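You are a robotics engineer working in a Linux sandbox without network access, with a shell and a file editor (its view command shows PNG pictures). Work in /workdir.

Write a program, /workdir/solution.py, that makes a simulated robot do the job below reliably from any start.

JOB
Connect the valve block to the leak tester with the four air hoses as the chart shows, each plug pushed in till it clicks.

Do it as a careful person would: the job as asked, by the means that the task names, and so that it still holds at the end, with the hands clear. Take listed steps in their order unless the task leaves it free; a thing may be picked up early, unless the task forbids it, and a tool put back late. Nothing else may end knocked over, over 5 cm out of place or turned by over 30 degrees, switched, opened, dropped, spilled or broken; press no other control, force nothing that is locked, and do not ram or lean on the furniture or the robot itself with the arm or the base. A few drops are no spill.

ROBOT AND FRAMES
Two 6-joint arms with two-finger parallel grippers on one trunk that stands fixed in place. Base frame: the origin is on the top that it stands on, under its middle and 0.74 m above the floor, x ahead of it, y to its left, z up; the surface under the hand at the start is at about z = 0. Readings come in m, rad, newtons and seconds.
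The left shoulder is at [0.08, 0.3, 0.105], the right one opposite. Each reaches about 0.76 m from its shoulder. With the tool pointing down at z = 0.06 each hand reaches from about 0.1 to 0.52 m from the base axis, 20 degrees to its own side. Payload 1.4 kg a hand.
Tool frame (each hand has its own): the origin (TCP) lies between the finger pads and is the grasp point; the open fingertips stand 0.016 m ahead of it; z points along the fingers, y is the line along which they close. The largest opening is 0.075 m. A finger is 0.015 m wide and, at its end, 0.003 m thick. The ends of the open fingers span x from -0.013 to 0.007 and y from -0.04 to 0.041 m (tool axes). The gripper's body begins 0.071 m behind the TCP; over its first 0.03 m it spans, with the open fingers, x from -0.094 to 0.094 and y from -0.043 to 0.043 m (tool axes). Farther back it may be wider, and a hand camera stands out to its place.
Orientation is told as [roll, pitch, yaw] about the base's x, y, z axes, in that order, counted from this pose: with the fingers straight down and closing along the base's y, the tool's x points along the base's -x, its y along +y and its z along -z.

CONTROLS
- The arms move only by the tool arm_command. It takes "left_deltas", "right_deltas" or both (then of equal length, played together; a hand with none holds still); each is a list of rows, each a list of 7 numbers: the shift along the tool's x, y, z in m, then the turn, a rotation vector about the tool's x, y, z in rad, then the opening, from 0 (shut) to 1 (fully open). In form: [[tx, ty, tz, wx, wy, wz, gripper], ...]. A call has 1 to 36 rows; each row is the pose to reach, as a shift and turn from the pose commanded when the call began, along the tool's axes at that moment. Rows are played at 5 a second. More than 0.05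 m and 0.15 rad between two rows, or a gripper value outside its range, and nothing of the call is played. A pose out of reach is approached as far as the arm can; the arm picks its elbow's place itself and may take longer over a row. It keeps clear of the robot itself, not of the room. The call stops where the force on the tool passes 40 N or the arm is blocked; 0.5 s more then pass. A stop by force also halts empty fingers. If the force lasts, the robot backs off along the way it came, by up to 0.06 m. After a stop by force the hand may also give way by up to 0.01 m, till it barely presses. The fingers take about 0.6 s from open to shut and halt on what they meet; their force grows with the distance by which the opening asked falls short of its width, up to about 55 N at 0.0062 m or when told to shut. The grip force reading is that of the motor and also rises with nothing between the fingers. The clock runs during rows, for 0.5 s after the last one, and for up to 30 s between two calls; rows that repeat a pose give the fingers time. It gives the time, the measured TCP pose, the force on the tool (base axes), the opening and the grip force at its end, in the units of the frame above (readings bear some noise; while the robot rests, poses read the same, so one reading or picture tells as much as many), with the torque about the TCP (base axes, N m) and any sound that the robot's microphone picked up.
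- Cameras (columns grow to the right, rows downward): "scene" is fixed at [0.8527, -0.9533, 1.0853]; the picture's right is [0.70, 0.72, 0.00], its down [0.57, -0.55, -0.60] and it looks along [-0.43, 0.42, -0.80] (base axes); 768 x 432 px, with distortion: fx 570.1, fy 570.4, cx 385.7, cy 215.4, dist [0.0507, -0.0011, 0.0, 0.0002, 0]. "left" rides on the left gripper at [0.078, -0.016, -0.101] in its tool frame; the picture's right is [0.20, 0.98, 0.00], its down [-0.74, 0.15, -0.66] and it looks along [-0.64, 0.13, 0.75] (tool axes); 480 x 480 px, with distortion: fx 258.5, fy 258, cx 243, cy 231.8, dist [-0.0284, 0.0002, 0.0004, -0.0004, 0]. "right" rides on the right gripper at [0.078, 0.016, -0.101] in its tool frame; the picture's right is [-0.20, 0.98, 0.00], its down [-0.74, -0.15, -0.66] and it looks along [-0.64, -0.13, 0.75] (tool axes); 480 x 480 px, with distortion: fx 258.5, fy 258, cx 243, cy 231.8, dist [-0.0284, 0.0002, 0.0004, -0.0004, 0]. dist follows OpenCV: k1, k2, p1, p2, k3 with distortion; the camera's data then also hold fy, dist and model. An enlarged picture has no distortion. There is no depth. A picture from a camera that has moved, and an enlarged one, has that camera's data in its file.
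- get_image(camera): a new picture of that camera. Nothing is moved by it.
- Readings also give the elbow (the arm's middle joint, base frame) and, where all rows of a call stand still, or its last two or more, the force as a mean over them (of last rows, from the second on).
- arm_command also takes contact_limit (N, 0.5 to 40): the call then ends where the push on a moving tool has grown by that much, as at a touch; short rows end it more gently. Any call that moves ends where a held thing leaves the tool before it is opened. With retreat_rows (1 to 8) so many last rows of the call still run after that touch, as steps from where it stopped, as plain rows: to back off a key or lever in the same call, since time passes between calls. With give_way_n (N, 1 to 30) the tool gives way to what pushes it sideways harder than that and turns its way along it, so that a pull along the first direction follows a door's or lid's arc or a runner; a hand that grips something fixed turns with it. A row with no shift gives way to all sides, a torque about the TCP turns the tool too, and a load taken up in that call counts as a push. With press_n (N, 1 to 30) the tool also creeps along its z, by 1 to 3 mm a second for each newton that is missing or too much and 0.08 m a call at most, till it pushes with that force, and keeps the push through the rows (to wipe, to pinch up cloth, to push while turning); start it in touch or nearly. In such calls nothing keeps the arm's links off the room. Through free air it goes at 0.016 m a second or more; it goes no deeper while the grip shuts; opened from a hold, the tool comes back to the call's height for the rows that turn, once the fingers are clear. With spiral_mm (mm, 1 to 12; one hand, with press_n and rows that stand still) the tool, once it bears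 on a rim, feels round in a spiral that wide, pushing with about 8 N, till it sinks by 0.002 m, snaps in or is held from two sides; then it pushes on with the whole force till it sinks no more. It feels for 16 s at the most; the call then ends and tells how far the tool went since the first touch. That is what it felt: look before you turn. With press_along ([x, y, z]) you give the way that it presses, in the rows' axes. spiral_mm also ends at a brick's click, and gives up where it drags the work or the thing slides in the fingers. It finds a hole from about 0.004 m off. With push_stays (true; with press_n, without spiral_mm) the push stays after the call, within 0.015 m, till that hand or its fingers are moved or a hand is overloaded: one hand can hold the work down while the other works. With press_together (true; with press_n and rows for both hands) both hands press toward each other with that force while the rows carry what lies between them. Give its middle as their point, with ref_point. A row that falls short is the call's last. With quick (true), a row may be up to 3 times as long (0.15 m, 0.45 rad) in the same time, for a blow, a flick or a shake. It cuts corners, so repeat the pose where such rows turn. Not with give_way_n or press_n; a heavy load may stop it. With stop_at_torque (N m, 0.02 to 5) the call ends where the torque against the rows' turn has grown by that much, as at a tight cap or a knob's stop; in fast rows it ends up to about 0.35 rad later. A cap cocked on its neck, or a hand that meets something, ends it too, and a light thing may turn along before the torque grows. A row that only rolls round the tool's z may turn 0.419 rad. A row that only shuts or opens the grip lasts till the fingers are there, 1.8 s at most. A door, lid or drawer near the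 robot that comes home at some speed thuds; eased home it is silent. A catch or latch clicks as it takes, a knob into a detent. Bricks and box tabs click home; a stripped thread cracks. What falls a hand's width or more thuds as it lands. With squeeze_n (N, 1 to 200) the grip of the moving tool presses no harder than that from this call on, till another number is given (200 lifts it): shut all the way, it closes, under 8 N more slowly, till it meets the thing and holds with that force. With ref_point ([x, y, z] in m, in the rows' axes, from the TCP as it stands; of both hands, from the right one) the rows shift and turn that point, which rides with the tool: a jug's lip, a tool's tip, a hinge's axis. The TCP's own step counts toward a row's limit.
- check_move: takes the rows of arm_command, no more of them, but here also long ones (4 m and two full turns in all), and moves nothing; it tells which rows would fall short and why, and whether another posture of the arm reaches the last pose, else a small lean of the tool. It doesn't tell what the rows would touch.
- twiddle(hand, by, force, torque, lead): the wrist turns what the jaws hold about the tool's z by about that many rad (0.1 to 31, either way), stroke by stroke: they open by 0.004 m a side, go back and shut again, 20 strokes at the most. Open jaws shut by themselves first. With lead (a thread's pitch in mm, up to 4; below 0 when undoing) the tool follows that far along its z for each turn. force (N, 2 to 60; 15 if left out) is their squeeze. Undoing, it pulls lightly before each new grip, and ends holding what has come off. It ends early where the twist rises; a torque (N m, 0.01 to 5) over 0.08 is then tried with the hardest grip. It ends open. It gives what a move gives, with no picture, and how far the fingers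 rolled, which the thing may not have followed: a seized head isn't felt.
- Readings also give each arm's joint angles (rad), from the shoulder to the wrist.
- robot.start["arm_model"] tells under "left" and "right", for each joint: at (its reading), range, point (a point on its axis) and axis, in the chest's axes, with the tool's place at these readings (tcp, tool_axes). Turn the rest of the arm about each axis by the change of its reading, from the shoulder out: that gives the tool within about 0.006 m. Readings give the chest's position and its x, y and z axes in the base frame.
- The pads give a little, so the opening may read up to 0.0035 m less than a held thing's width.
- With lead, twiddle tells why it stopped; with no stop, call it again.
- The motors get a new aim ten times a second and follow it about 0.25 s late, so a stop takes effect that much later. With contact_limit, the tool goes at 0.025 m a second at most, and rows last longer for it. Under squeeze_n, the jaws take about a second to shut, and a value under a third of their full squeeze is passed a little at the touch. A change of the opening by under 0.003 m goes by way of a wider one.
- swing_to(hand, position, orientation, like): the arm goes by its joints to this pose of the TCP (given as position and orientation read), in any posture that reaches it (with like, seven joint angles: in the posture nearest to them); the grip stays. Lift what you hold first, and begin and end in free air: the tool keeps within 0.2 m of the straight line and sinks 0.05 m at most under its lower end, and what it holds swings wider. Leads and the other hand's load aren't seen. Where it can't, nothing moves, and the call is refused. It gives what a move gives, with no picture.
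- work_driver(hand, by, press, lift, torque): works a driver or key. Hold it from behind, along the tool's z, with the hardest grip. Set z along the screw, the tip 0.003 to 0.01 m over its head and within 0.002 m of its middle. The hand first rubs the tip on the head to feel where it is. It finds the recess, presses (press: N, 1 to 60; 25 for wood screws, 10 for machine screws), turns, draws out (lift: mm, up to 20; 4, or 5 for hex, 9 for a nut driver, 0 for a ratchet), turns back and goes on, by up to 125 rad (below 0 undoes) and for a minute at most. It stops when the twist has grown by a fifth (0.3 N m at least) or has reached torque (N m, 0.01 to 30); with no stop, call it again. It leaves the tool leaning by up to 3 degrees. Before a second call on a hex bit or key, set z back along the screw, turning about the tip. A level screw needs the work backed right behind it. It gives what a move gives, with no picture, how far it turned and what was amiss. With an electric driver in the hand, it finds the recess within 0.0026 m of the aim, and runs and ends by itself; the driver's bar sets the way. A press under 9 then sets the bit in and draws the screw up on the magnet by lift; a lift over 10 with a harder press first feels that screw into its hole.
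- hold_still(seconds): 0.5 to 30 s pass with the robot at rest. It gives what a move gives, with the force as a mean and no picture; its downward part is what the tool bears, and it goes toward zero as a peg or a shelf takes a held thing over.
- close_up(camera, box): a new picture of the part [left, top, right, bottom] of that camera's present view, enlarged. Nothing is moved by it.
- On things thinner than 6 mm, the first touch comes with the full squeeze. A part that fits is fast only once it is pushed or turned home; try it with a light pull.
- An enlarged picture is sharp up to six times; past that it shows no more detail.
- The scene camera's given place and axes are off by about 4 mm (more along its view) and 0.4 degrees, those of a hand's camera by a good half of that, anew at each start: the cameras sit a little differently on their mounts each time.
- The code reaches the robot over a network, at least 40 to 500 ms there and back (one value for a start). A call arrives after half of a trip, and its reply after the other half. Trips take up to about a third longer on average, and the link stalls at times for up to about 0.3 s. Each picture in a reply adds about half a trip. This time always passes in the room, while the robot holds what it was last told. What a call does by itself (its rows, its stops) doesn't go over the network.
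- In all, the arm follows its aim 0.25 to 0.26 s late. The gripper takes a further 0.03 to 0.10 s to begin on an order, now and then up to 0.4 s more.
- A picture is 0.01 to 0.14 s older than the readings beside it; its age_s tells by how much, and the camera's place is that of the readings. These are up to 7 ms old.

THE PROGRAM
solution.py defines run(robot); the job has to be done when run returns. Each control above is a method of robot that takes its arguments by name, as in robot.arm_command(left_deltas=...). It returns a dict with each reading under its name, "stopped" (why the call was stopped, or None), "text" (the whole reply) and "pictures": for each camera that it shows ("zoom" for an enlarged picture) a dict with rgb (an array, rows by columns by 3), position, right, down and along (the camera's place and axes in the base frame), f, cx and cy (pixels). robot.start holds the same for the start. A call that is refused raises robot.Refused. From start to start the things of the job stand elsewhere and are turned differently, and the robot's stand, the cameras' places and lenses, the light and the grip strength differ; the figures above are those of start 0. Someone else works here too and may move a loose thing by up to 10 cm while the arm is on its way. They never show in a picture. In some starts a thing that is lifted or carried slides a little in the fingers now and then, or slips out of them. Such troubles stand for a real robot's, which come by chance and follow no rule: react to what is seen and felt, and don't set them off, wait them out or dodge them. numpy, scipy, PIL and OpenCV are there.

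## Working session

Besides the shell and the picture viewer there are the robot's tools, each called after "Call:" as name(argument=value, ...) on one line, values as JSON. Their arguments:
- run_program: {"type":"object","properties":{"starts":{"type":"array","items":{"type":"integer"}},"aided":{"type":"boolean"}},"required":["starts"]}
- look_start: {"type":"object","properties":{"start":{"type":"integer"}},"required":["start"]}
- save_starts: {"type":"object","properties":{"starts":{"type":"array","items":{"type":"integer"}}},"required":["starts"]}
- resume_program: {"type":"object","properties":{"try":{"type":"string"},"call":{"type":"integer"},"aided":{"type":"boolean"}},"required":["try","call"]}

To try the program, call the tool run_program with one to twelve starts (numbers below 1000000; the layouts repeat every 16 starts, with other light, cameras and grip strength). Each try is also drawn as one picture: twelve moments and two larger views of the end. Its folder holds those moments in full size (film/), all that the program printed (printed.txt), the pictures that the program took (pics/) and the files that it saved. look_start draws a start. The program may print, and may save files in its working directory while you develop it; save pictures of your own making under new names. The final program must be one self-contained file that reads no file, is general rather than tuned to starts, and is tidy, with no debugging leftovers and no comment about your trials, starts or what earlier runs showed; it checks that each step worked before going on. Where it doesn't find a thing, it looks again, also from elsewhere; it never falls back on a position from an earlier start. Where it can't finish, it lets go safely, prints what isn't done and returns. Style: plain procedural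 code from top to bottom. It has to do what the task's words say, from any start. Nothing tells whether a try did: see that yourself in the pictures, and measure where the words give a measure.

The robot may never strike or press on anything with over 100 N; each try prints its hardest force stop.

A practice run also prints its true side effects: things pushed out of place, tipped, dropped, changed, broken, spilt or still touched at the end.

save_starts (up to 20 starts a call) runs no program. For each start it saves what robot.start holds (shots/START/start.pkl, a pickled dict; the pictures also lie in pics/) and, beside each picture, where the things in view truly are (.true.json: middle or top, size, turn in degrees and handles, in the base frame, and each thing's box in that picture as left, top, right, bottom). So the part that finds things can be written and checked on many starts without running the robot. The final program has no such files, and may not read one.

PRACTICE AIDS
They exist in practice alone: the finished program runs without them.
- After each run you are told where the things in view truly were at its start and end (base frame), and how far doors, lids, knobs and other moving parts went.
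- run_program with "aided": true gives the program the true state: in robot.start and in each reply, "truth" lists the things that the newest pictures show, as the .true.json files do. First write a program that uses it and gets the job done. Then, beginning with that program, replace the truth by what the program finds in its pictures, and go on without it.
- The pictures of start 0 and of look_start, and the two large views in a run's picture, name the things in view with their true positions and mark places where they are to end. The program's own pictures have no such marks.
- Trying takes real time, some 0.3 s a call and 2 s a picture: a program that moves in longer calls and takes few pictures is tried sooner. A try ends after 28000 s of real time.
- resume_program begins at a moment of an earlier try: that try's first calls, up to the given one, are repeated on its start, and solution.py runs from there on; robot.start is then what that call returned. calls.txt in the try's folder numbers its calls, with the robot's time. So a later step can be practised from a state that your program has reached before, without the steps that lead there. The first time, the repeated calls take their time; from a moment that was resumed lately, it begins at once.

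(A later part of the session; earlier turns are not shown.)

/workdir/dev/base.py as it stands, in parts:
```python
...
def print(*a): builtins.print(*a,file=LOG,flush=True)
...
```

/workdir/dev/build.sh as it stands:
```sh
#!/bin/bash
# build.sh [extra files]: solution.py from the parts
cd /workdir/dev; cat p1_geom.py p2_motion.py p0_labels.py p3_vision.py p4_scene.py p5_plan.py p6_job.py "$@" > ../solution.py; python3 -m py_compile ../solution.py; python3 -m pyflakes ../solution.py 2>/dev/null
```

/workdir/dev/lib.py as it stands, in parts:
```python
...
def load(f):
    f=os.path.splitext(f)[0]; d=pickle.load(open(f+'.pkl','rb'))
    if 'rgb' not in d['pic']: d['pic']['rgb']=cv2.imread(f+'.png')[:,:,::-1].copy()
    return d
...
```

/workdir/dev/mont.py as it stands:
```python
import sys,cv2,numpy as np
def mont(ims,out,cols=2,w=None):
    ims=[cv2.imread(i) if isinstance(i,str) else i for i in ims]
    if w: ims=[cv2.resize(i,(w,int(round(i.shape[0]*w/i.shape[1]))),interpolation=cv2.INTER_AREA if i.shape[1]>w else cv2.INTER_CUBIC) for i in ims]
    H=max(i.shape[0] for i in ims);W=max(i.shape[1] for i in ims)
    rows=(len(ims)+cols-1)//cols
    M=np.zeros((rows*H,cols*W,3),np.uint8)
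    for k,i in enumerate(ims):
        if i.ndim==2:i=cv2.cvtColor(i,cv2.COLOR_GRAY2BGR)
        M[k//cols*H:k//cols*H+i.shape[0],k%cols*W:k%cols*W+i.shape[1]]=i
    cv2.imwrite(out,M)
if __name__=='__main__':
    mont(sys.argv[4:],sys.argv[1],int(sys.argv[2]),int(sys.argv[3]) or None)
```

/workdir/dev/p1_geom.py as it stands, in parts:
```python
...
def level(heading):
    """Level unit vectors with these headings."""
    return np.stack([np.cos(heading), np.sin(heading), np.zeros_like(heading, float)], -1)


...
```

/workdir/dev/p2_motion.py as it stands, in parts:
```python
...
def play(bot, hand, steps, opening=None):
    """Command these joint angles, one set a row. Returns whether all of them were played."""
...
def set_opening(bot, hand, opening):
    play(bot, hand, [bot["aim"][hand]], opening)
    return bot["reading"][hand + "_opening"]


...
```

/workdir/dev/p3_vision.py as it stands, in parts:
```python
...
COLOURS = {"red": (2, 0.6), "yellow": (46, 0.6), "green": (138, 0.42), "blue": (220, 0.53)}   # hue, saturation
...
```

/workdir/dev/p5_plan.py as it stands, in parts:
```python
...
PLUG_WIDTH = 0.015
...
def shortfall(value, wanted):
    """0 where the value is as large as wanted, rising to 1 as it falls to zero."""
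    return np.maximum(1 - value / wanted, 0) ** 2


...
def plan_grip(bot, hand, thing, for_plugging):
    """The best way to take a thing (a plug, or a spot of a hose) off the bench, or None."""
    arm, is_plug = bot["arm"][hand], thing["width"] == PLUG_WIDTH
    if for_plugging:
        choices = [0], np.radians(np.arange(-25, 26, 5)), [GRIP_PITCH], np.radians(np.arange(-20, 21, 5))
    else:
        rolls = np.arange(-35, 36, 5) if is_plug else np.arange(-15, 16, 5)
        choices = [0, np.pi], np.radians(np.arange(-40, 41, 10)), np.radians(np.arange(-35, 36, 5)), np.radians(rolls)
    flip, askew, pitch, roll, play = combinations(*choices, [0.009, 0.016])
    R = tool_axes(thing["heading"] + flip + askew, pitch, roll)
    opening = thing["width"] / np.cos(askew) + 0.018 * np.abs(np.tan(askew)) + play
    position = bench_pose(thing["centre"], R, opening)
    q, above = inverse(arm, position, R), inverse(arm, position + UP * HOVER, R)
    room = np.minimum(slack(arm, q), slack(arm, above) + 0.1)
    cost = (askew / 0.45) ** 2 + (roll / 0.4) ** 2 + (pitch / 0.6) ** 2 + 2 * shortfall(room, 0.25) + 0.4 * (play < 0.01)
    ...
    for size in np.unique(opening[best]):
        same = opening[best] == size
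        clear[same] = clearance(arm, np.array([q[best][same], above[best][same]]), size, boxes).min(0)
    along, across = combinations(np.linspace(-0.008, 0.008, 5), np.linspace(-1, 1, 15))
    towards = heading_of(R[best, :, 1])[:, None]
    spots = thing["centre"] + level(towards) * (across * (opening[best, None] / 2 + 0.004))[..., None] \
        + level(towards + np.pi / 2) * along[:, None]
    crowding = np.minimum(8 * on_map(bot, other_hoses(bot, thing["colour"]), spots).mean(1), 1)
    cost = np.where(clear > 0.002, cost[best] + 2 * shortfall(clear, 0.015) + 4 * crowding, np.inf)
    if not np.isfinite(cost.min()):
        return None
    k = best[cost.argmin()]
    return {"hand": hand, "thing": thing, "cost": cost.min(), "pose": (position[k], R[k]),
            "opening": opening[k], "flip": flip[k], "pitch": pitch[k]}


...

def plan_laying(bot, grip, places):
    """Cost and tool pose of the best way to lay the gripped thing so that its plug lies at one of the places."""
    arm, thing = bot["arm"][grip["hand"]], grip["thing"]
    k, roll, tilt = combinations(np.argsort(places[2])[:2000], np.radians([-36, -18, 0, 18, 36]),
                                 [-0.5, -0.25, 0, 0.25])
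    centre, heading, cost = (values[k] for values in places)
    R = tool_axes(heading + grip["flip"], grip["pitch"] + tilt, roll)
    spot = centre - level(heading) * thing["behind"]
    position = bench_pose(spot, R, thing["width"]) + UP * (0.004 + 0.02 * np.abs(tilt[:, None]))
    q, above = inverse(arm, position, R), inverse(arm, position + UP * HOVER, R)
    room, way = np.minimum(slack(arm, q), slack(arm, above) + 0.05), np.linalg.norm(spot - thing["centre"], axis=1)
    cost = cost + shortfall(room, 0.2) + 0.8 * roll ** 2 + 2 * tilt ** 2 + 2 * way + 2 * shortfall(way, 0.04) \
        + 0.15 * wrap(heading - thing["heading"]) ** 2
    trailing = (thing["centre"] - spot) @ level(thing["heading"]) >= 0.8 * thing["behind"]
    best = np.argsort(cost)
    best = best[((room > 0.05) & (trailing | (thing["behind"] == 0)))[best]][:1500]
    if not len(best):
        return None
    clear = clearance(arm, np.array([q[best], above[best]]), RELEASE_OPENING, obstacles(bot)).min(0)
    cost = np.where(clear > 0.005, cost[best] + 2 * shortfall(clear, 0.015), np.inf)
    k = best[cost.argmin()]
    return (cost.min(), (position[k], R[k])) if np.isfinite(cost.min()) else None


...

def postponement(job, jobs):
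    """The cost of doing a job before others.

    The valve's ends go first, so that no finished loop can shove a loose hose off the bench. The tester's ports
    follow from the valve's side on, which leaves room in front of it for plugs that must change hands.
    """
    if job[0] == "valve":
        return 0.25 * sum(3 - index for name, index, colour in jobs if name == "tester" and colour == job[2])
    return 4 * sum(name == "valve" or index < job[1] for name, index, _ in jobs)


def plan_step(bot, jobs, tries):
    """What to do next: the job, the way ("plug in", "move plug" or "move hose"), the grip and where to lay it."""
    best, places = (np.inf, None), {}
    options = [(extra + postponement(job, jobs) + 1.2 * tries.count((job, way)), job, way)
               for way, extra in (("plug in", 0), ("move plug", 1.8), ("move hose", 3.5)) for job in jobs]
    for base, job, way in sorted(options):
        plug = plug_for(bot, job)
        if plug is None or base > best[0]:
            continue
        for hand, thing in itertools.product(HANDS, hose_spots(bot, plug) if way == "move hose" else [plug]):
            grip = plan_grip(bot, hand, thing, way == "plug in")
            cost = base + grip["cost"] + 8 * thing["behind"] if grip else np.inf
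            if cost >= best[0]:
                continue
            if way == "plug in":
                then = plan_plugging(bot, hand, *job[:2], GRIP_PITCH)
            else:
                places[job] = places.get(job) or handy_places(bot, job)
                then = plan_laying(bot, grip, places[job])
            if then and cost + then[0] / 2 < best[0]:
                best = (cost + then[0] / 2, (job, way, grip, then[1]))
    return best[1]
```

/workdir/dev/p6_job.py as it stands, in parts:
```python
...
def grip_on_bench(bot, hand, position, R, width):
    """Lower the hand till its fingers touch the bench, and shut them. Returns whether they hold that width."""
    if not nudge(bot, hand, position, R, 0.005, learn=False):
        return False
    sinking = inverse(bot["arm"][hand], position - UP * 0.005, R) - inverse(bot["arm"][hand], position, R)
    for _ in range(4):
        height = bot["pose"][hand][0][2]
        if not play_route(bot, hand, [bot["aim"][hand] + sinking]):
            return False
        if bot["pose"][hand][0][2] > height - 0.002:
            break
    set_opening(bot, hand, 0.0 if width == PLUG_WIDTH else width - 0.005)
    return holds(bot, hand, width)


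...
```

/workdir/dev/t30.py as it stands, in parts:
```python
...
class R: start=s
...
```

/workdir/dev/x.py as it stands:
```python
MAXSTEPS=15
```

```bash
cd /workdir/dev; ./st.sh 015_start32 015_start34 015_start36 015_start37; python3 top.py 015_start36
```

```text
== 015_start32
 1 v1 b in r c0.01 (426,-523,257) b00 [257 3 0]>-12 g P OK t=87 =59
 2 v4 g in r c0.62 (521,-577,264) b00 [254 3 -15]>-10 g P OK t=141 =102
 3 v2 r in r c1.04 (511,-480,292) b00 [267 3 -5]>-12 g g P OK t=210 =159
 4 v3 y plug r c0.14 (321,-711,268) b00 [88 -10 5]>316,-658,40,-10,0 g OK t=250 =181
 5 v3 y in r c0.05 (316,-672,235) b00 [231 3 0]>-12 g P OK t=304 =226
 6 t1 r plug l c0.00 (388,84,107) b00 [107 0 0]>276,45,120,0,0 g OK t=334 =244
 7 t1 r in r c0.02 (275,42,124) b00 [124 3 0]>12 g g P OK t=395 =292
 8 t2 g plug l c0.24 (513,87,117) b00 [118 -15 5]>275,17,140,-15,0 g OK t=424 =309
 9 t2 g in r c0.06 (277,15,150) b00 [150 3 5]>17 g P OK t=476 =351
10 t3 b plug l c0.58 (499,-20,115) b00 [116 -25 5]>334,18,120,-25,0 g OK t=509 =370
11 t3 b in l c0.04 (342,15,117) b00 [118 3 0]>-37 g P OK t=566 =417
12 t4 y in l c1.19 (352,-70,148) b00 [163 3 -20]>-29 g P OK t=618 =461
== 015_start34
 1 v3 y in r c0.67 (391,-562,274) b00 [254 3 0]>-12 g P OK t=74 =55
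 2 v2 r in r c0.01 (433,-488,257) b00 [257 3 0]>-12 g P OK t=119 =96
 3 v1 b in r c0.81 (454,-641,268) b00 [248 3 -10]>-10 g P OK t=168 =141
 4 v4 g in r c0.48 (571,-422,272) b00 [272 3 -15]>-7 g P OK t=213 =181
 5 t1 r plug l c3.74 (522,90,86) b00 [256 5 -5]>291,61,260,19,18 g!0.0 FAIL t=236 =194
 6 t1 r plug l c0.37 (548,87,75) b00 [255 10 -10]>291,62,260,24,18 g OK t=266 =213
 7 t1 r in r c0.20 (287,70,129) b00 [129 3 10]>10 g P OK t=309 =252
 8 t2 g plug l c0.07 (486,158,64) b00 [64 0 0]>267,66,120,0,0 g OK t=343 =274
 9 t2 g in r c0.13 (260,67,137) b00 [137 3 5]>12 g P OK t=388 =314
10 t3 b plug l c0.58 (479,-48,126) b00 [127 -25 5]>326,-5,120,-25,0 g OK t=416 =332
11 t3 b in r c2.40 (402,-63,150) b00 [135 3 10]>12 g P OK t=459 =373
12 t4 y in l c0.01 (317,122,119) b00 [120 3 0]>-27 g P OK t=504 =414
== 015_start36
 1 v1 b in r c0.50 (451,-551,276) b00 [261 3 0]>-12 g P OK t=100 =55
 2 v4 g in r c1.07 (460,-697,266) b00 [246 3 -15]>-12 g g P OK t=174 =102
 3 v3 y plug r c0.53 (347,-747,268) b00 [88 -20 10]>379,-645,60,-20,0 g OK t=212 =119
 4 v3 y in r c0.05 (382,-642,249) b00 [244 3 0]>-12 g P OK t=275 =160
 5 v2 r plug r c2.15 (582,-646,268) b00 [258 10 -30]>480,-491,260,10,0 g!0.0 FAIL t=305 =174
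 6 v2 r plug r c2.67 (598,-649,270) b00 [260 10 -35]>480,-491,260,10,0 g!0.0 FAIL t=334 =188
 7 v2 r hose r c1.29 (604,-491,287) b16 [108 -30 15]>505,-335,80,-30,18 g {heard: thud, thud]} OK t=370 =205
 8 t2 g plug l c0.13 (448,30,135) b00 [135 -10 0]>283,45,180,-10,0 g OK t=404 =222
 9 t2 g in r c0.21 (280,47,165) b00 [165 3 10]>17 g P OK t=472 =267
10 t3 b in l c0.38 (404,23,111) b00 [101 3 10]>-37 g P OK t=544 =314
11 t4 y in l c0.45 (335,-19,146) b00 [156 3 -10]>-32 g P OK t=607 =355
------------------== 015_start37
 1 v3 y in r c0.62 (353,-602,264) b00 [244 3 0]>-12 g P OK t=90 =62
 2 v4 g in r c0.80 (469,-628,268) b00 [248 3 -10]>-10 g P OK t=148 =110
 3 v1 b plug r c0.00 (344,-535,268) b00 [88 0 0]>377,-586,60,0,0 g OK t=184 =127
 4 v1 b in r c0.12 (381,-583,255) b00 [250 3 0]>-12 g P OK t=237 =171
 5 v2 r plug r c3.20 (591,-687,272) b00 [92 -30 35]>420,-597,60,-30,0 g!0.0001 FAIL t=267 =187
 6 v2 r hose r c1.19 (586,-530,290) b16 [110 -30 15]>504,-318,80,-30,18 g {heard: thud, thud]} OK t=303 =204
 7 t2 g plug l c0.30 (497,103,113) b00 [113 -10 5]>284,32,140,-10,0 g OK t=333 =224
 8 t2 g in r c0.29 (288,38,144) b00 [144 3 5]>17 g P OK t=382 =263
 9 t3 b in l c0.07 (357,10,109) b00 [109 3 5]>-37 g P OK t=440 =310
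10 t4 y in l c0.30 (423,59,119) b00 [115 3 10]>-32 g P OK t=488 =348
------------------
```

View /workdir/view/a.png

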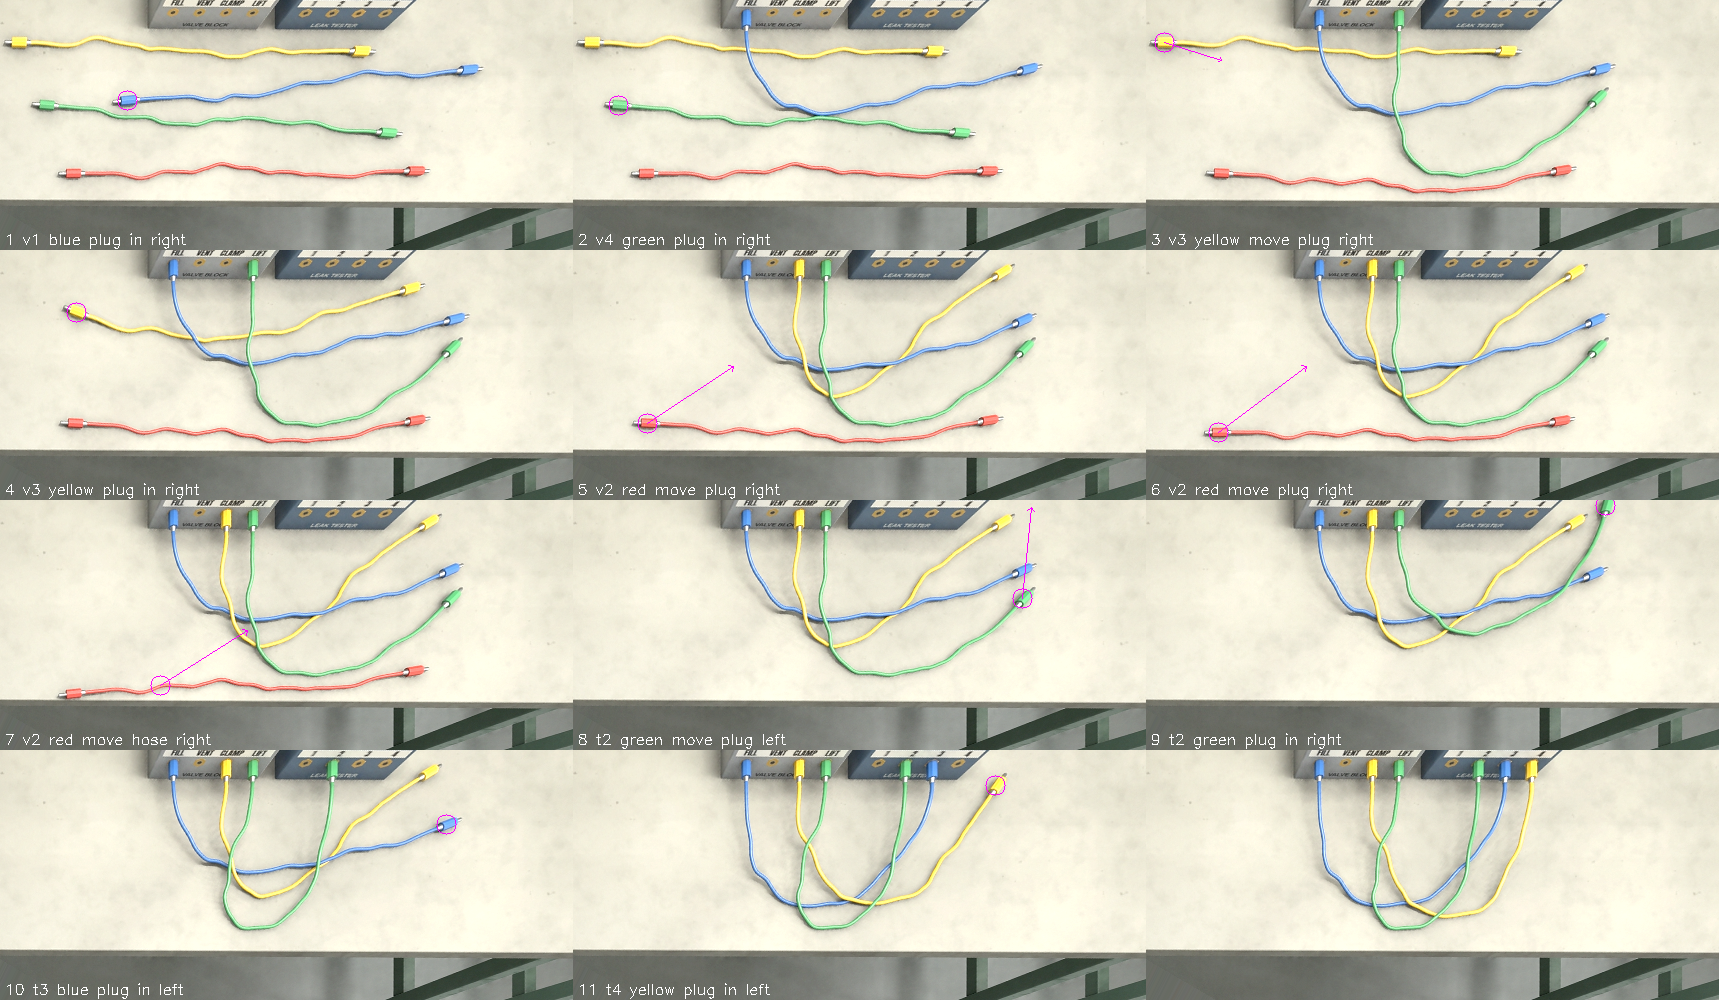

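```bash
cd /workdir/dev; ./step.sh 015_start36 5 2 | cut -c1-200; ./step.sh 015_start36 7 2 | cut -c1-200; ./step.sh 015_start34 5 1
```

```text
plan_step (((valve,1,red),move plug),right,cost 2.15 op 0.034,red [582.3,-645.9] 268 deg 0.95 b0.00,R(h,p,r)=[258.0,10.0,-30.0],-> [480.5,-490.6,20.5] R(h,p,r)=[260.0,10.
    #164 t=286.1 (5s) arm_c r n=13 [566.3,-629.2,70.8] F [-4.8,1.4,-1.3] op 0.0341
    travel True
  069_r sight red [578.7,-648.2] 266 deg 0.97 b0.00 (true,r,[579.0,-648.0,8.0],90)
    #166 t=289.1 (2s) arm_c r n=3 [570.0,-637.5,42.1] F [-0.2,-0.5,1.1] op 0.0341
      nudge miss [-1.2,2.0,-3.8] [0.4,0.7,-0.0] dq [1,38,61,-109,34,23] trail [-3,20,14,-23,13,12] q [-0.49,0.91,1.0,0.7,1.63,-1.77]
  070_r sight red [578.4,-648.0] 266 deg 0.96 b0.00 (true,r,[579.0,-648.0,8.0],90)
    #168 t=293.0 (2s) arm_c r n=5 [572.0,-639.8,28.7] F [1.2,0.3,1.6] op 0.0341
      nudge miss [1.1,-0.4,4.9] [-0.4,-0.3,-0.2] dq [1,10,47,-72,7,2] trail [-4,24,20,-26,9,10] q [-0.49,0.92,1.06,0.62,1.63,-1.77]
    #169 t=294.2 (1s) arm_c r n=1 [572.0,-640.5,25.5] F [0.5,-0.1,2.1] op 0.0341
    #170 t=295.4 (1s) arm_c r n=1 [572.7,-641.0,24.8] F [-0.4,1.9,4.6] op 0.0341
    #171 t=297.0 (1s) arm_c r n=1 [575.9,-643.6,24.2] F [-0.7,-0.4,2.0] op 0.0
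  grip_on_bench False 0.0 dz [5.0,-4.3,0.4] F [-0.7,-0.4,2.0]
 take False
    #172 t=298.4 (1s) arm_c r n=1 [575.7,-643.6,23.8] F [-1.2,0.5,1.6] op 0.0239
 put_back None
    #173 t=300.4 (2s) arm_c r n=5 [577.5,-644.4,72.7] F [-0.8,0.4,-1.5] op 0.0239
      nudge miss [1.8,-0.8,-1.2] [-0.0,-0.2,-0.1] dq [0,-20,-158,175,0,2] trail [-3,-33,-9,11,2,10] q [-0.49,0.9,0.93,0.73,1.64,-1.77]
    #174 t=304.8 (3s) arm_c r n=14 [208.0,-304.6,194.6] F [-0.1,-0.8,2.2] op 0.0239
    travel True
do_step False t=305 real=461 call=174
plan_step (((valve,1,red),move hose),right,cost 1.29 op 0.022,red [604.5,-491.0] 287 deg 0.93 b0.16,R(h,p,r)=[108.0,-30.0,15.0],-> [504.6,-334.8,21.7] R(h,p,r)=[80.0,-30.
    #192 t=345.5 (5s) arm_c r n=12 [588.4,-477.8,67.9] F [-5.2,1.5,-2.0] op 0.0229
    travel True
  079_r sight red [603.5,-491.4] 283 deg 0.93 b0.16 (true,r,[617.0,-651.0,8.0],90)
    #194 t=348.1 (2s) arm_c r n=4 [598.8,-485.6,44.5] F [0.5,-1.3,1.1] op 0.0229
      nudge miss [1.1,0.9,2.8] [-0.3,-0.8,0.2] dq [7,19,82,-114,53,84] trail [8,29,4,-10,13,13] q [-0.29,0.86,1.0,0.79,1.9,1.03]
  080_r sight red [605.5,-490.9] 287 deg 0.93 b0.16 (true,r,[617.0,-651.0,8.0],90)
    #196 t=351.3 (2s) arm_c r n=7 [600.8,-485.5,22.0] F [0.5,-0.3,2.9] op 0.0229
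      nudge miss [1.4,0.9,2.3] [0.2,0.0,0.0] dq [-7,28,36,-65,-40,-69] trail [-8,23,25,-28,-11,-13] q [-0.3,0.88,1.04,0.72,1.86,0.97]
    #197 t=352.5 (1s) arm_c r n=1 [600.9,-485.6,20.2] F [-1.3,0.5,5.8] op 0.0229
    #198 t=354.1 (3s) arm_c r n=1 [602.0,-486.3,18.8] F [-1.6,2.4,3.7] op 0.005
  grip_on_bench True 0.005 dz [2.6,0.1,-0.9] F [-1.6,2.4,3.7]
 take True
    #199 t=356.1 (4s) arm_c r n=5 [603.3,-486.3,85.9] F [-6.2,1.8,-2.6] op 0.0046
      nudge miss [1.4,0.0,-2.9] [0.1,0.3,-0.0] dq [1,26,-316,296,0,1] trail [-8,13,1,0,-7,-10] q [-0.3,0.91,0.74,0.99,1.86,0.96]
    #200 t=358.8 (5s) arm_c r n=6 [509.9,-333.1,62.1] F [4.1,0.7,0.2] op 0.0046
    travel True
    #201 t=360.4 (3s) arm_c r n=3 [505.9,-334.8,32.4] F [0.3,-1.2,2.0] op 0.0046
      nudge miss [1.3,0.0,-1.2] [0.4,0.3,0.3] dq [2,10,110,-117,13,30] trail [11,21,13,-11,21,22] q [0.06,0.51,1.59,0.87,2.16,1.83]
    #202 t=362.2 (5s) arm_c r n=4 [506.7,-334.4,27.0] F [0.3,0.2,1.4] op 0.0046
      nudge miss [2.2,0.4,5.3] [-0.6,-0.6,-0.4] dq [9,4,23,-30,22,23] trail [6,24,26,-24,8,9] q [0.06,0.52,1.62,0.84,2.18,1.86]
    #203 t=363.6 (3s) arm_c r n=1 [508.1,-334.6,26.2] F [0.0,-0.7,1.8] op 0.0187
 lay_down None
    #204 t=365.6 (5s) arm_c r n=5 [510.3,-334.5,77.9] F [-0.2,-0.6,-2.9] op 0.0187
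      nudge miss [2.2,0.1,1.8] [-0.0,-0.7,0.0] dq [0,-47,-136,172,1,0] trail [7,-21,-20,19,9,11] q [0.06,0.47,1.48,1.0,2.18,1.86]
    #205 t=370.3 (5s) arm_c r n=16 [211.0,-301.9,194.7] F [0.5,0.5,0.7] op 0.0187 [heard: thud,thud]
!!  [heard: thud,thud]
    travel True
do_step True t=370 real=552 call=205
plan_step (((tester,0,red),move plug),left,cost 3.74 op 0.034,red [522.5,89.6] 86 deg 0.81 b0.00,R(h,p,r)=[256.0,5.0,-5.0],-> [290.7,61.1,27.6] R(h,p,r)=[260.0,19.0,18.0]
    #185 t=222.9 (5s) arm_c l n=11 [519.7,100.9,65.2] F [-5.2,2.0,-2.7] op 0.0349
  082_l sight red [523.8,86.5] 88 deg 0.95 b0.00 (true,r,[533.0,83.0,8.0],90)
    #187 t=225.5 (2s) arm_c l n=3 [525.0,92.8,36.8] F [1.4,0.7,0.2] op 0.0349
  083_l sight red [523.8,85.2] 86 deg 0.93 b0.00 (true,r,[533.0,83.0,8.0],90)
    #189 t=228.1 (3s) arm_c l n=5 [522.1,88.0,19.1] F [-2.9,1.7,0.6] op 0.0349
    #190 t=228.8 (2s) arm_c l n=1 [524.3,86.9,17.8] F [-0.3,0.9,1.3] op 0.0349
    #191 t=229.8 (2s) arm_c l n=1 [524.9,85.3,19.4] F [-0.4,-0.1,1.5] op 0.0
  grip_on_bench False 0.0 dz [0.9,-4.2,1.5] F [-0.4,-0.1,1.5]
 take False
    #192 t=230.8 (1s) arm_c l n=1 [523.8,85.0,18.6] F [-0.7,0.3,1.4] op 0.0239
 put_back None
    #193 t=232.2 (1s) arm_c l n=4 [523.8,85.7,72.6] F [-5.6,1.8,-0.7] op 0.0239
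    #194 t=235.6 (2s) arm_c l n=11 [186.5,303.1,179.3] F [-0.2,0.0,1.8] op 0.0239
do_step False t=236 real=465 call=194
```

```bash
cd /workdir/dev; cat > t35.py <<'E'
from lib import *
for k in range(16):
    T=json.load(open(glob.glob('../shots/%d/**/*scene.true.json'%k,recursive=True)[0])); T=T if isinstance(T,list) else T.get('things',T)
    out=[]
    for c in COLOURS:
        P=sorted([t['centre'] for t in T if t['name']==c+' hose plug'],key=lambda p:p[1]); m=[t['centre'] for t in T if t['name']==c+' air hose']
        out.append((m[0][0] if m else 0,c[0]+' '+' '.join('%3d,%4d'%(p[0]*1000,p[1]*1000) for p in P)))
    print('%2d'%k,' | '.join(o[1] for o in sorted(out)))
E
python3 t35.py; cat top.py; python3 top.py 015_start37 4 5 6 7
```

```text
 0 y 319,-715 350, -96 | r 512,-483 392, 119 | b 424,-528 462,  86 | g 520,-582 535,  38
 1 b 369,-513 391, 106 | y 412,-627 467, -15 | r 470,-703 537, -92 | g 534,-586 444,  25
 2 y 398,-577 362,  42 | b 460,-655 472, -37 | r 424,-498 530, 108 | g 579,-438 418, 148
 3 b 345,-497 332, 123 | y 480,-629 376, -20 | r 431,-561 439,  56 | g 504,-477 481, 143
 4 y 345,-750 357,-130 | b 448,-554 390,  63 | g 457,-700 504, -82 | r 580,-652 572, -32
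 5 b 341,-542 361,  78 | y 350,-608 431,   7 | g 466,-633 492, -14 | r 589,-691 573, -71
 6 y 414,-717 374, -98 | g 335,-691 434, -80 | b 441,-546 482,  73 | r 555,-705 580, -86
 7 b 343,-531 380,  88 | y 398,-631 335, -19 | g 489,-480 458, 139 | r 559,-612 600,   7
 8 y 388,-613 398,   7 | g 427,-647 502, -38 | b 483,-644 465, -29 | r 444,-705 562,-101
 9 y 350,-582 | r 463,-551 461,  63 | b 435,-622 471,  -8 | g 475,-645 549, -29
10 b 333,-606 325,  -6 | g 342,-469 472, 123 | y 525,-734 373,-160 | r 464,-657 542, -48
11 y 360,-757 370,-136 | b 332,-632 474, -32 | r 437,-495 582, 102 | g 484,-578 521,  35
12 b 448,-662 356, -60 | y 389,-593 405,  16 | r 484,-676 509, -59 | g 527,-474 441, 129
13 y 441,-577 318,  28 | b 444,-498 324, 103 | g 356,-684 477, -84 | r 552,-690 586, -71
14 y 327,-581 349,  36 | b 448,-614 464,   6 | r 470,-752 485,-131 | g 522,-562 501,  58
15 y 379,-708 340, -90 | b 391,-628 464, -13 | r 596,-729 451,-127 | g 502,-638 511, -24
from lib import *
import re
run=sys.argv[1]; which=[int(a) for a in sys.argv[2:]]
S=[]; pics=[]
for l in open('../runs/%s/log.txt'%run):
    m=re.match(r'\s+#(\d+) pic (\S+_sz?) ',l)
    if m: pics.append(m.group(2))
    if l.startswith('plan_step (('): S.append((pics[-3:],l))
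    if l.startswith('final'): S.append((pics[-3:],''))
ims=[]
X,Y=np.meshgrid(np.arange(0.27,0.72,0.0018),np.arange(-0.78,0.25,0.0018),indexing='ij'); G=np.stack([X,Y,0*X+0.005],-1)
for n,(names,l) in enumerate(S,1):
    if which and n not in which: continue
    im=None
    for nm in names:
        d=load('../runs/%s/%s'%(run,nm)); p=dict(d['pic']); p['position']=p['position']+d['shift']; uv=project(p,G); v=sample(p['rgb'],uv); m=in_view(p,uv)
        if im is None: im=v
        im[m]=v[m]
    im=(255*(im[:,:,::-1]/np.percentile(im,97)).clip(0,1)**0.8).astype(np.uint8).copy()
    px=lambda x,y:(int((y/1000+0.78)/0.0018),int((x/1000-0.27)/0.0018))
    m=re.search(r"\(\('(\w+)', (\d), '(\w+)'\), '([\w ]+)'\), '(\w+)'.*?\[(\S+), (\S+)\] ",l)
    if m:
        a=px(float(m.group(6)),float(m.group(7))); cv2.circle(im,a,10,(255,0,255),1)
        t=re.search(r'-> \[(\S+), (\S+),',l)
        if t: cv2.arrowedLine(im,a,px(float(t.group(1)),float(t.group(2))),(255,0,255),1,tipLength=0.05)
        cv2.putText(im,'%d %s%d %s %s %s'%(n,m.group(1)[0],int(m.group(2))+1,m.group(3),m.group(4),m.group(5)),(4,244),0,0.5,(255,255,255),1)
    ims.append(im)
while len(ims)%3: ims.append(0*ims[0])
cv2.imwrite('../view/a.png',np.vstack([np.hstack(ims[k:k+3]) for k in range(0,len(ims),3)]))
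```

```bash
cd /workdir/dev; python3 top.py 015_start34 4 5 6 8 10 11; python3 - <<'E'
import cv2,numpy as np
a=cv2.imread('/workdir/view/a.png'); r='/workdir/runs/015_start34/'
b=np.hstack([cv2.resize(cv2.imread(r+n),(a.shape[1]//4,)*2) for n in('082_l.png','083_l.png')]); b=np.hstack([b,np.zeros((b.shape[0],a.shape[1]-b.shape[1],3),np.uint8)])
cv2.imwrite('/workdir/view/a.png',np.vstack([a,b]))
E
```

```text
(no output)
```

View /workdir/view/a.png

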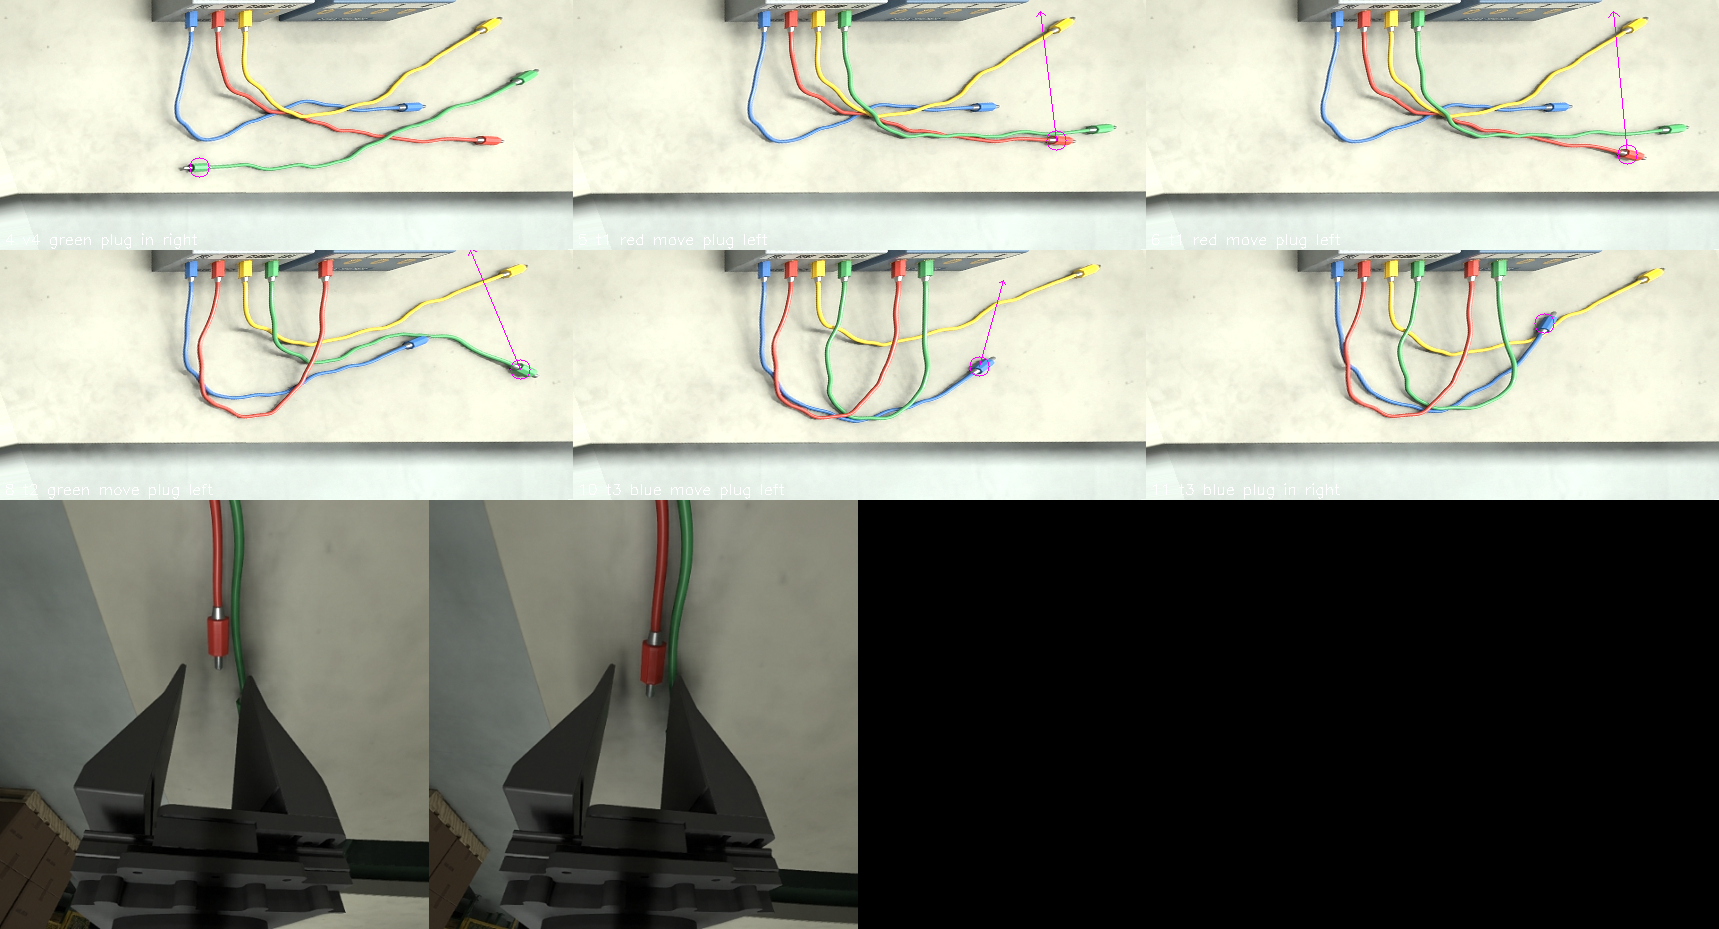

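```bash
cd /workdir/dev; cp p*.py old/; python3 - <<'E'
s=open('p5_plan.py').read()
s=s.replace("rolls = np.arange(-35, 36, 5) if is_plug else np.arange(-15, 16, 5)","rolls = np.arange(-20, 21, 5) if is_plug else np.arange(-10, 11, 5)")
s=s.replace("2 * shortfall(clear, 0.015) + 4 * crowding","2 * shortfall(clear, 0.015) + 5 * crowding")
s=s.replace('''def plan_laying(bot, grip, places):''','''def peril(bot, colour):
    """How near a hose's loose plugs lie to the bench's edge: 0 well clear of it, 1 at about a hand's width."""
    out = [(plug["centre"] - bot["row"][0]) @ bot["row"][1][:, 0] for plug in bot["plugs"][colour][:2]]
    return np.clip((max(out, default=0) - 0.16) / 0.08, 0, 1.5)


def plan_laying(bot, grip, places):''')
s=s.replace('''    trailing = (thing["centre"] - spot) @ level(thing["heading"]) >= 0.8 * thing["behind"]
    best = np.argsort(cost)
    best = best[((room > 0.05) & (trailing | (thing["behind"] == 0)))[best]][:1500]
''','''    for end in (plug["centre"] for plug in bot["plugs"][thing["colour"]][:2]):
        if np.linalg.norm(end - thing["centre"]) > 0.3:      # shoved along, the hose's far end may slide off the bench
            shove = np.linalg.norm(end - thing["centre"]) - np.linalg.norm(end - spot, axis=1)
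            cost += 30 * peril(bot, thing["colour"]) * np.maximum(shove, 0)
    best = np.argsort(cost)
    best = best[room[best] > 0.05][:1500]
''')
a=s.index("def postponement"); b=s.index("def plan_step")
s=s[:a]+'''def postponement(bot, job, jobs):
    """The cost of doing a job before others.

    The valve's ends go first, and of those the hose nearest to the bench's edge, so that no loop can shove a loose
    hose off the bench.
    """
    cost = 4 * (max(peril(bot, colour) for _, _, colour in jobs) ** 2 - peril(bot, job[2]) ** 2)
    if job[0] == "tester":
        cost += 0.2 * job[1] + sum(2 + 4 * (colour == job[2]) for name, _, colour in jobs if name == "valve")
    return cost


'''+s[b:]
s=s.replace("postponement(job, jobs) +","postponement(bot, job, jobs) +")
open('p5_plan.py','w').write(s)
s=open('p6_job.py').read()
s=s.replace('''            break
    set_opening(bot, hand, 0.0 if width == PLUG_WIDTH else width - 0.005)
''','''            break
    slant = abs(R[2, 1]) * (bot["opening"][hand] - width) / 2      # closing lifts the lower finger by this much
    if slant > 0.001:
        play(bot, hand, [bot["aim"][hand] + sinking * slant / 0.005], width + 0.005)
    set_opening(bot, hand, 0.0 if width == PLUG_WIDTH else width - 0.005)
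''')
open('p6_job.py','w').write(s)
E
grep -n "def look" -A3 lib.py | head -5; cat t24.py | head -30; python3 t30.py 015_start36:1 015_start37:1 015_start34:1 015_start34:5 015_start32:1 015_start32:6
```

```text
21:    def look(bot,camera,box=None):
22-        bot['picture']=full=dict(full0,position=full0['position']+bot['scene shift'])
23-        if box is None: return full
24-        z,rays=fake_zoom(full0,box); z['rgb']=sample(full0['rgb'],project(full0,rays))
from lib import *
s=pickle.load(open('../shots/0/start.pkl','rb')); arm=arm_model(s,'right')
row=np.array([0.315,-0.3,0.045])
boxes=[((row+SIDE*UNIT_PLACES['tester'],np.eye(3)),np.array(lo),np.array(hi)) for lo,hi in UNIT_BOXES['tester'][1:]]
print(clearance(arm,np.array([.386,.63,1.2,1.2,1.57,0]),0.03,boxes))
print(forward(arm,PARKED)[0])
for i in range(16):
    s=pickle.load(open(f'../shots/{i}/start.pkl','rb')); print(i,s['left_position'],s['right_position'],np.round(s['pictures']['scene']['position'],2))
((('valve', 1, 'red'), 'move plug'), 'right', '3.23', [582.5, -649.4], 270, [110.0, -35.0, 20.0], ([400.4, -628.0, 20.5], [60.0, -35.0, 0.0]))
   1.3s
((('valve', 1, 'red'), 'move hose'), 'right', '1.26', [585.6, -528.8], 287, [107.0, -35.0, 10.0], ([477.1, -514.9, 21.4], [60.0, -35.0, 18.0]))
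   1.5s
((('valve', 3, 'green'), 'plug in'), 'right', '0.48', [570.7, -421.1], 272, [272.0, 3.0, -15.0], np.float64(-7.0))
   0.0s
((('tester', 3, 'yellow'), 'plug in'), 'left', '0.01', [316.9, 93.1], 124, [124.0, 3.0, 0.0], np.float64(-28.0))
   1.3s
((('valve', 3, 'green'), 'plug in'), 'right', '0.63', [521.3, -577.3], 264, [254.0, 3.0, -15.0], np.float64(-10.0))
   0.0s
((('tester', 2, 'blue'), 'plug in'), 'left', '0.35', [465.1, 39.4], 94, [84.0, 3.0, 10.0], np.float64(-38.0))
   0.2s
```

```bash
cd /workdir/dev; python3 - <<'E'
s=open('p5_plan.py').read()
s=s.replace('''    hose off the bench.
''','''    hose off the bench. The tester's ports follow from the valve's side on, so that no hose winds round another.
''')
s=s.replace('''        cost += 0.2 * job[1] + sum(2 + 4 * (colour == job[2]) for name, _, colour in jobs if name == "valve")
''','''        cost += sum(3 * (name == "valve" or index < job[1]) for name, index, _ in jobs)
''')
open('p5_plan.py','w').write(s)
E
echo "MAXSTEPS=20" > x.py; ./build.sh dbg.py x.py
```

```text
(no output)
```

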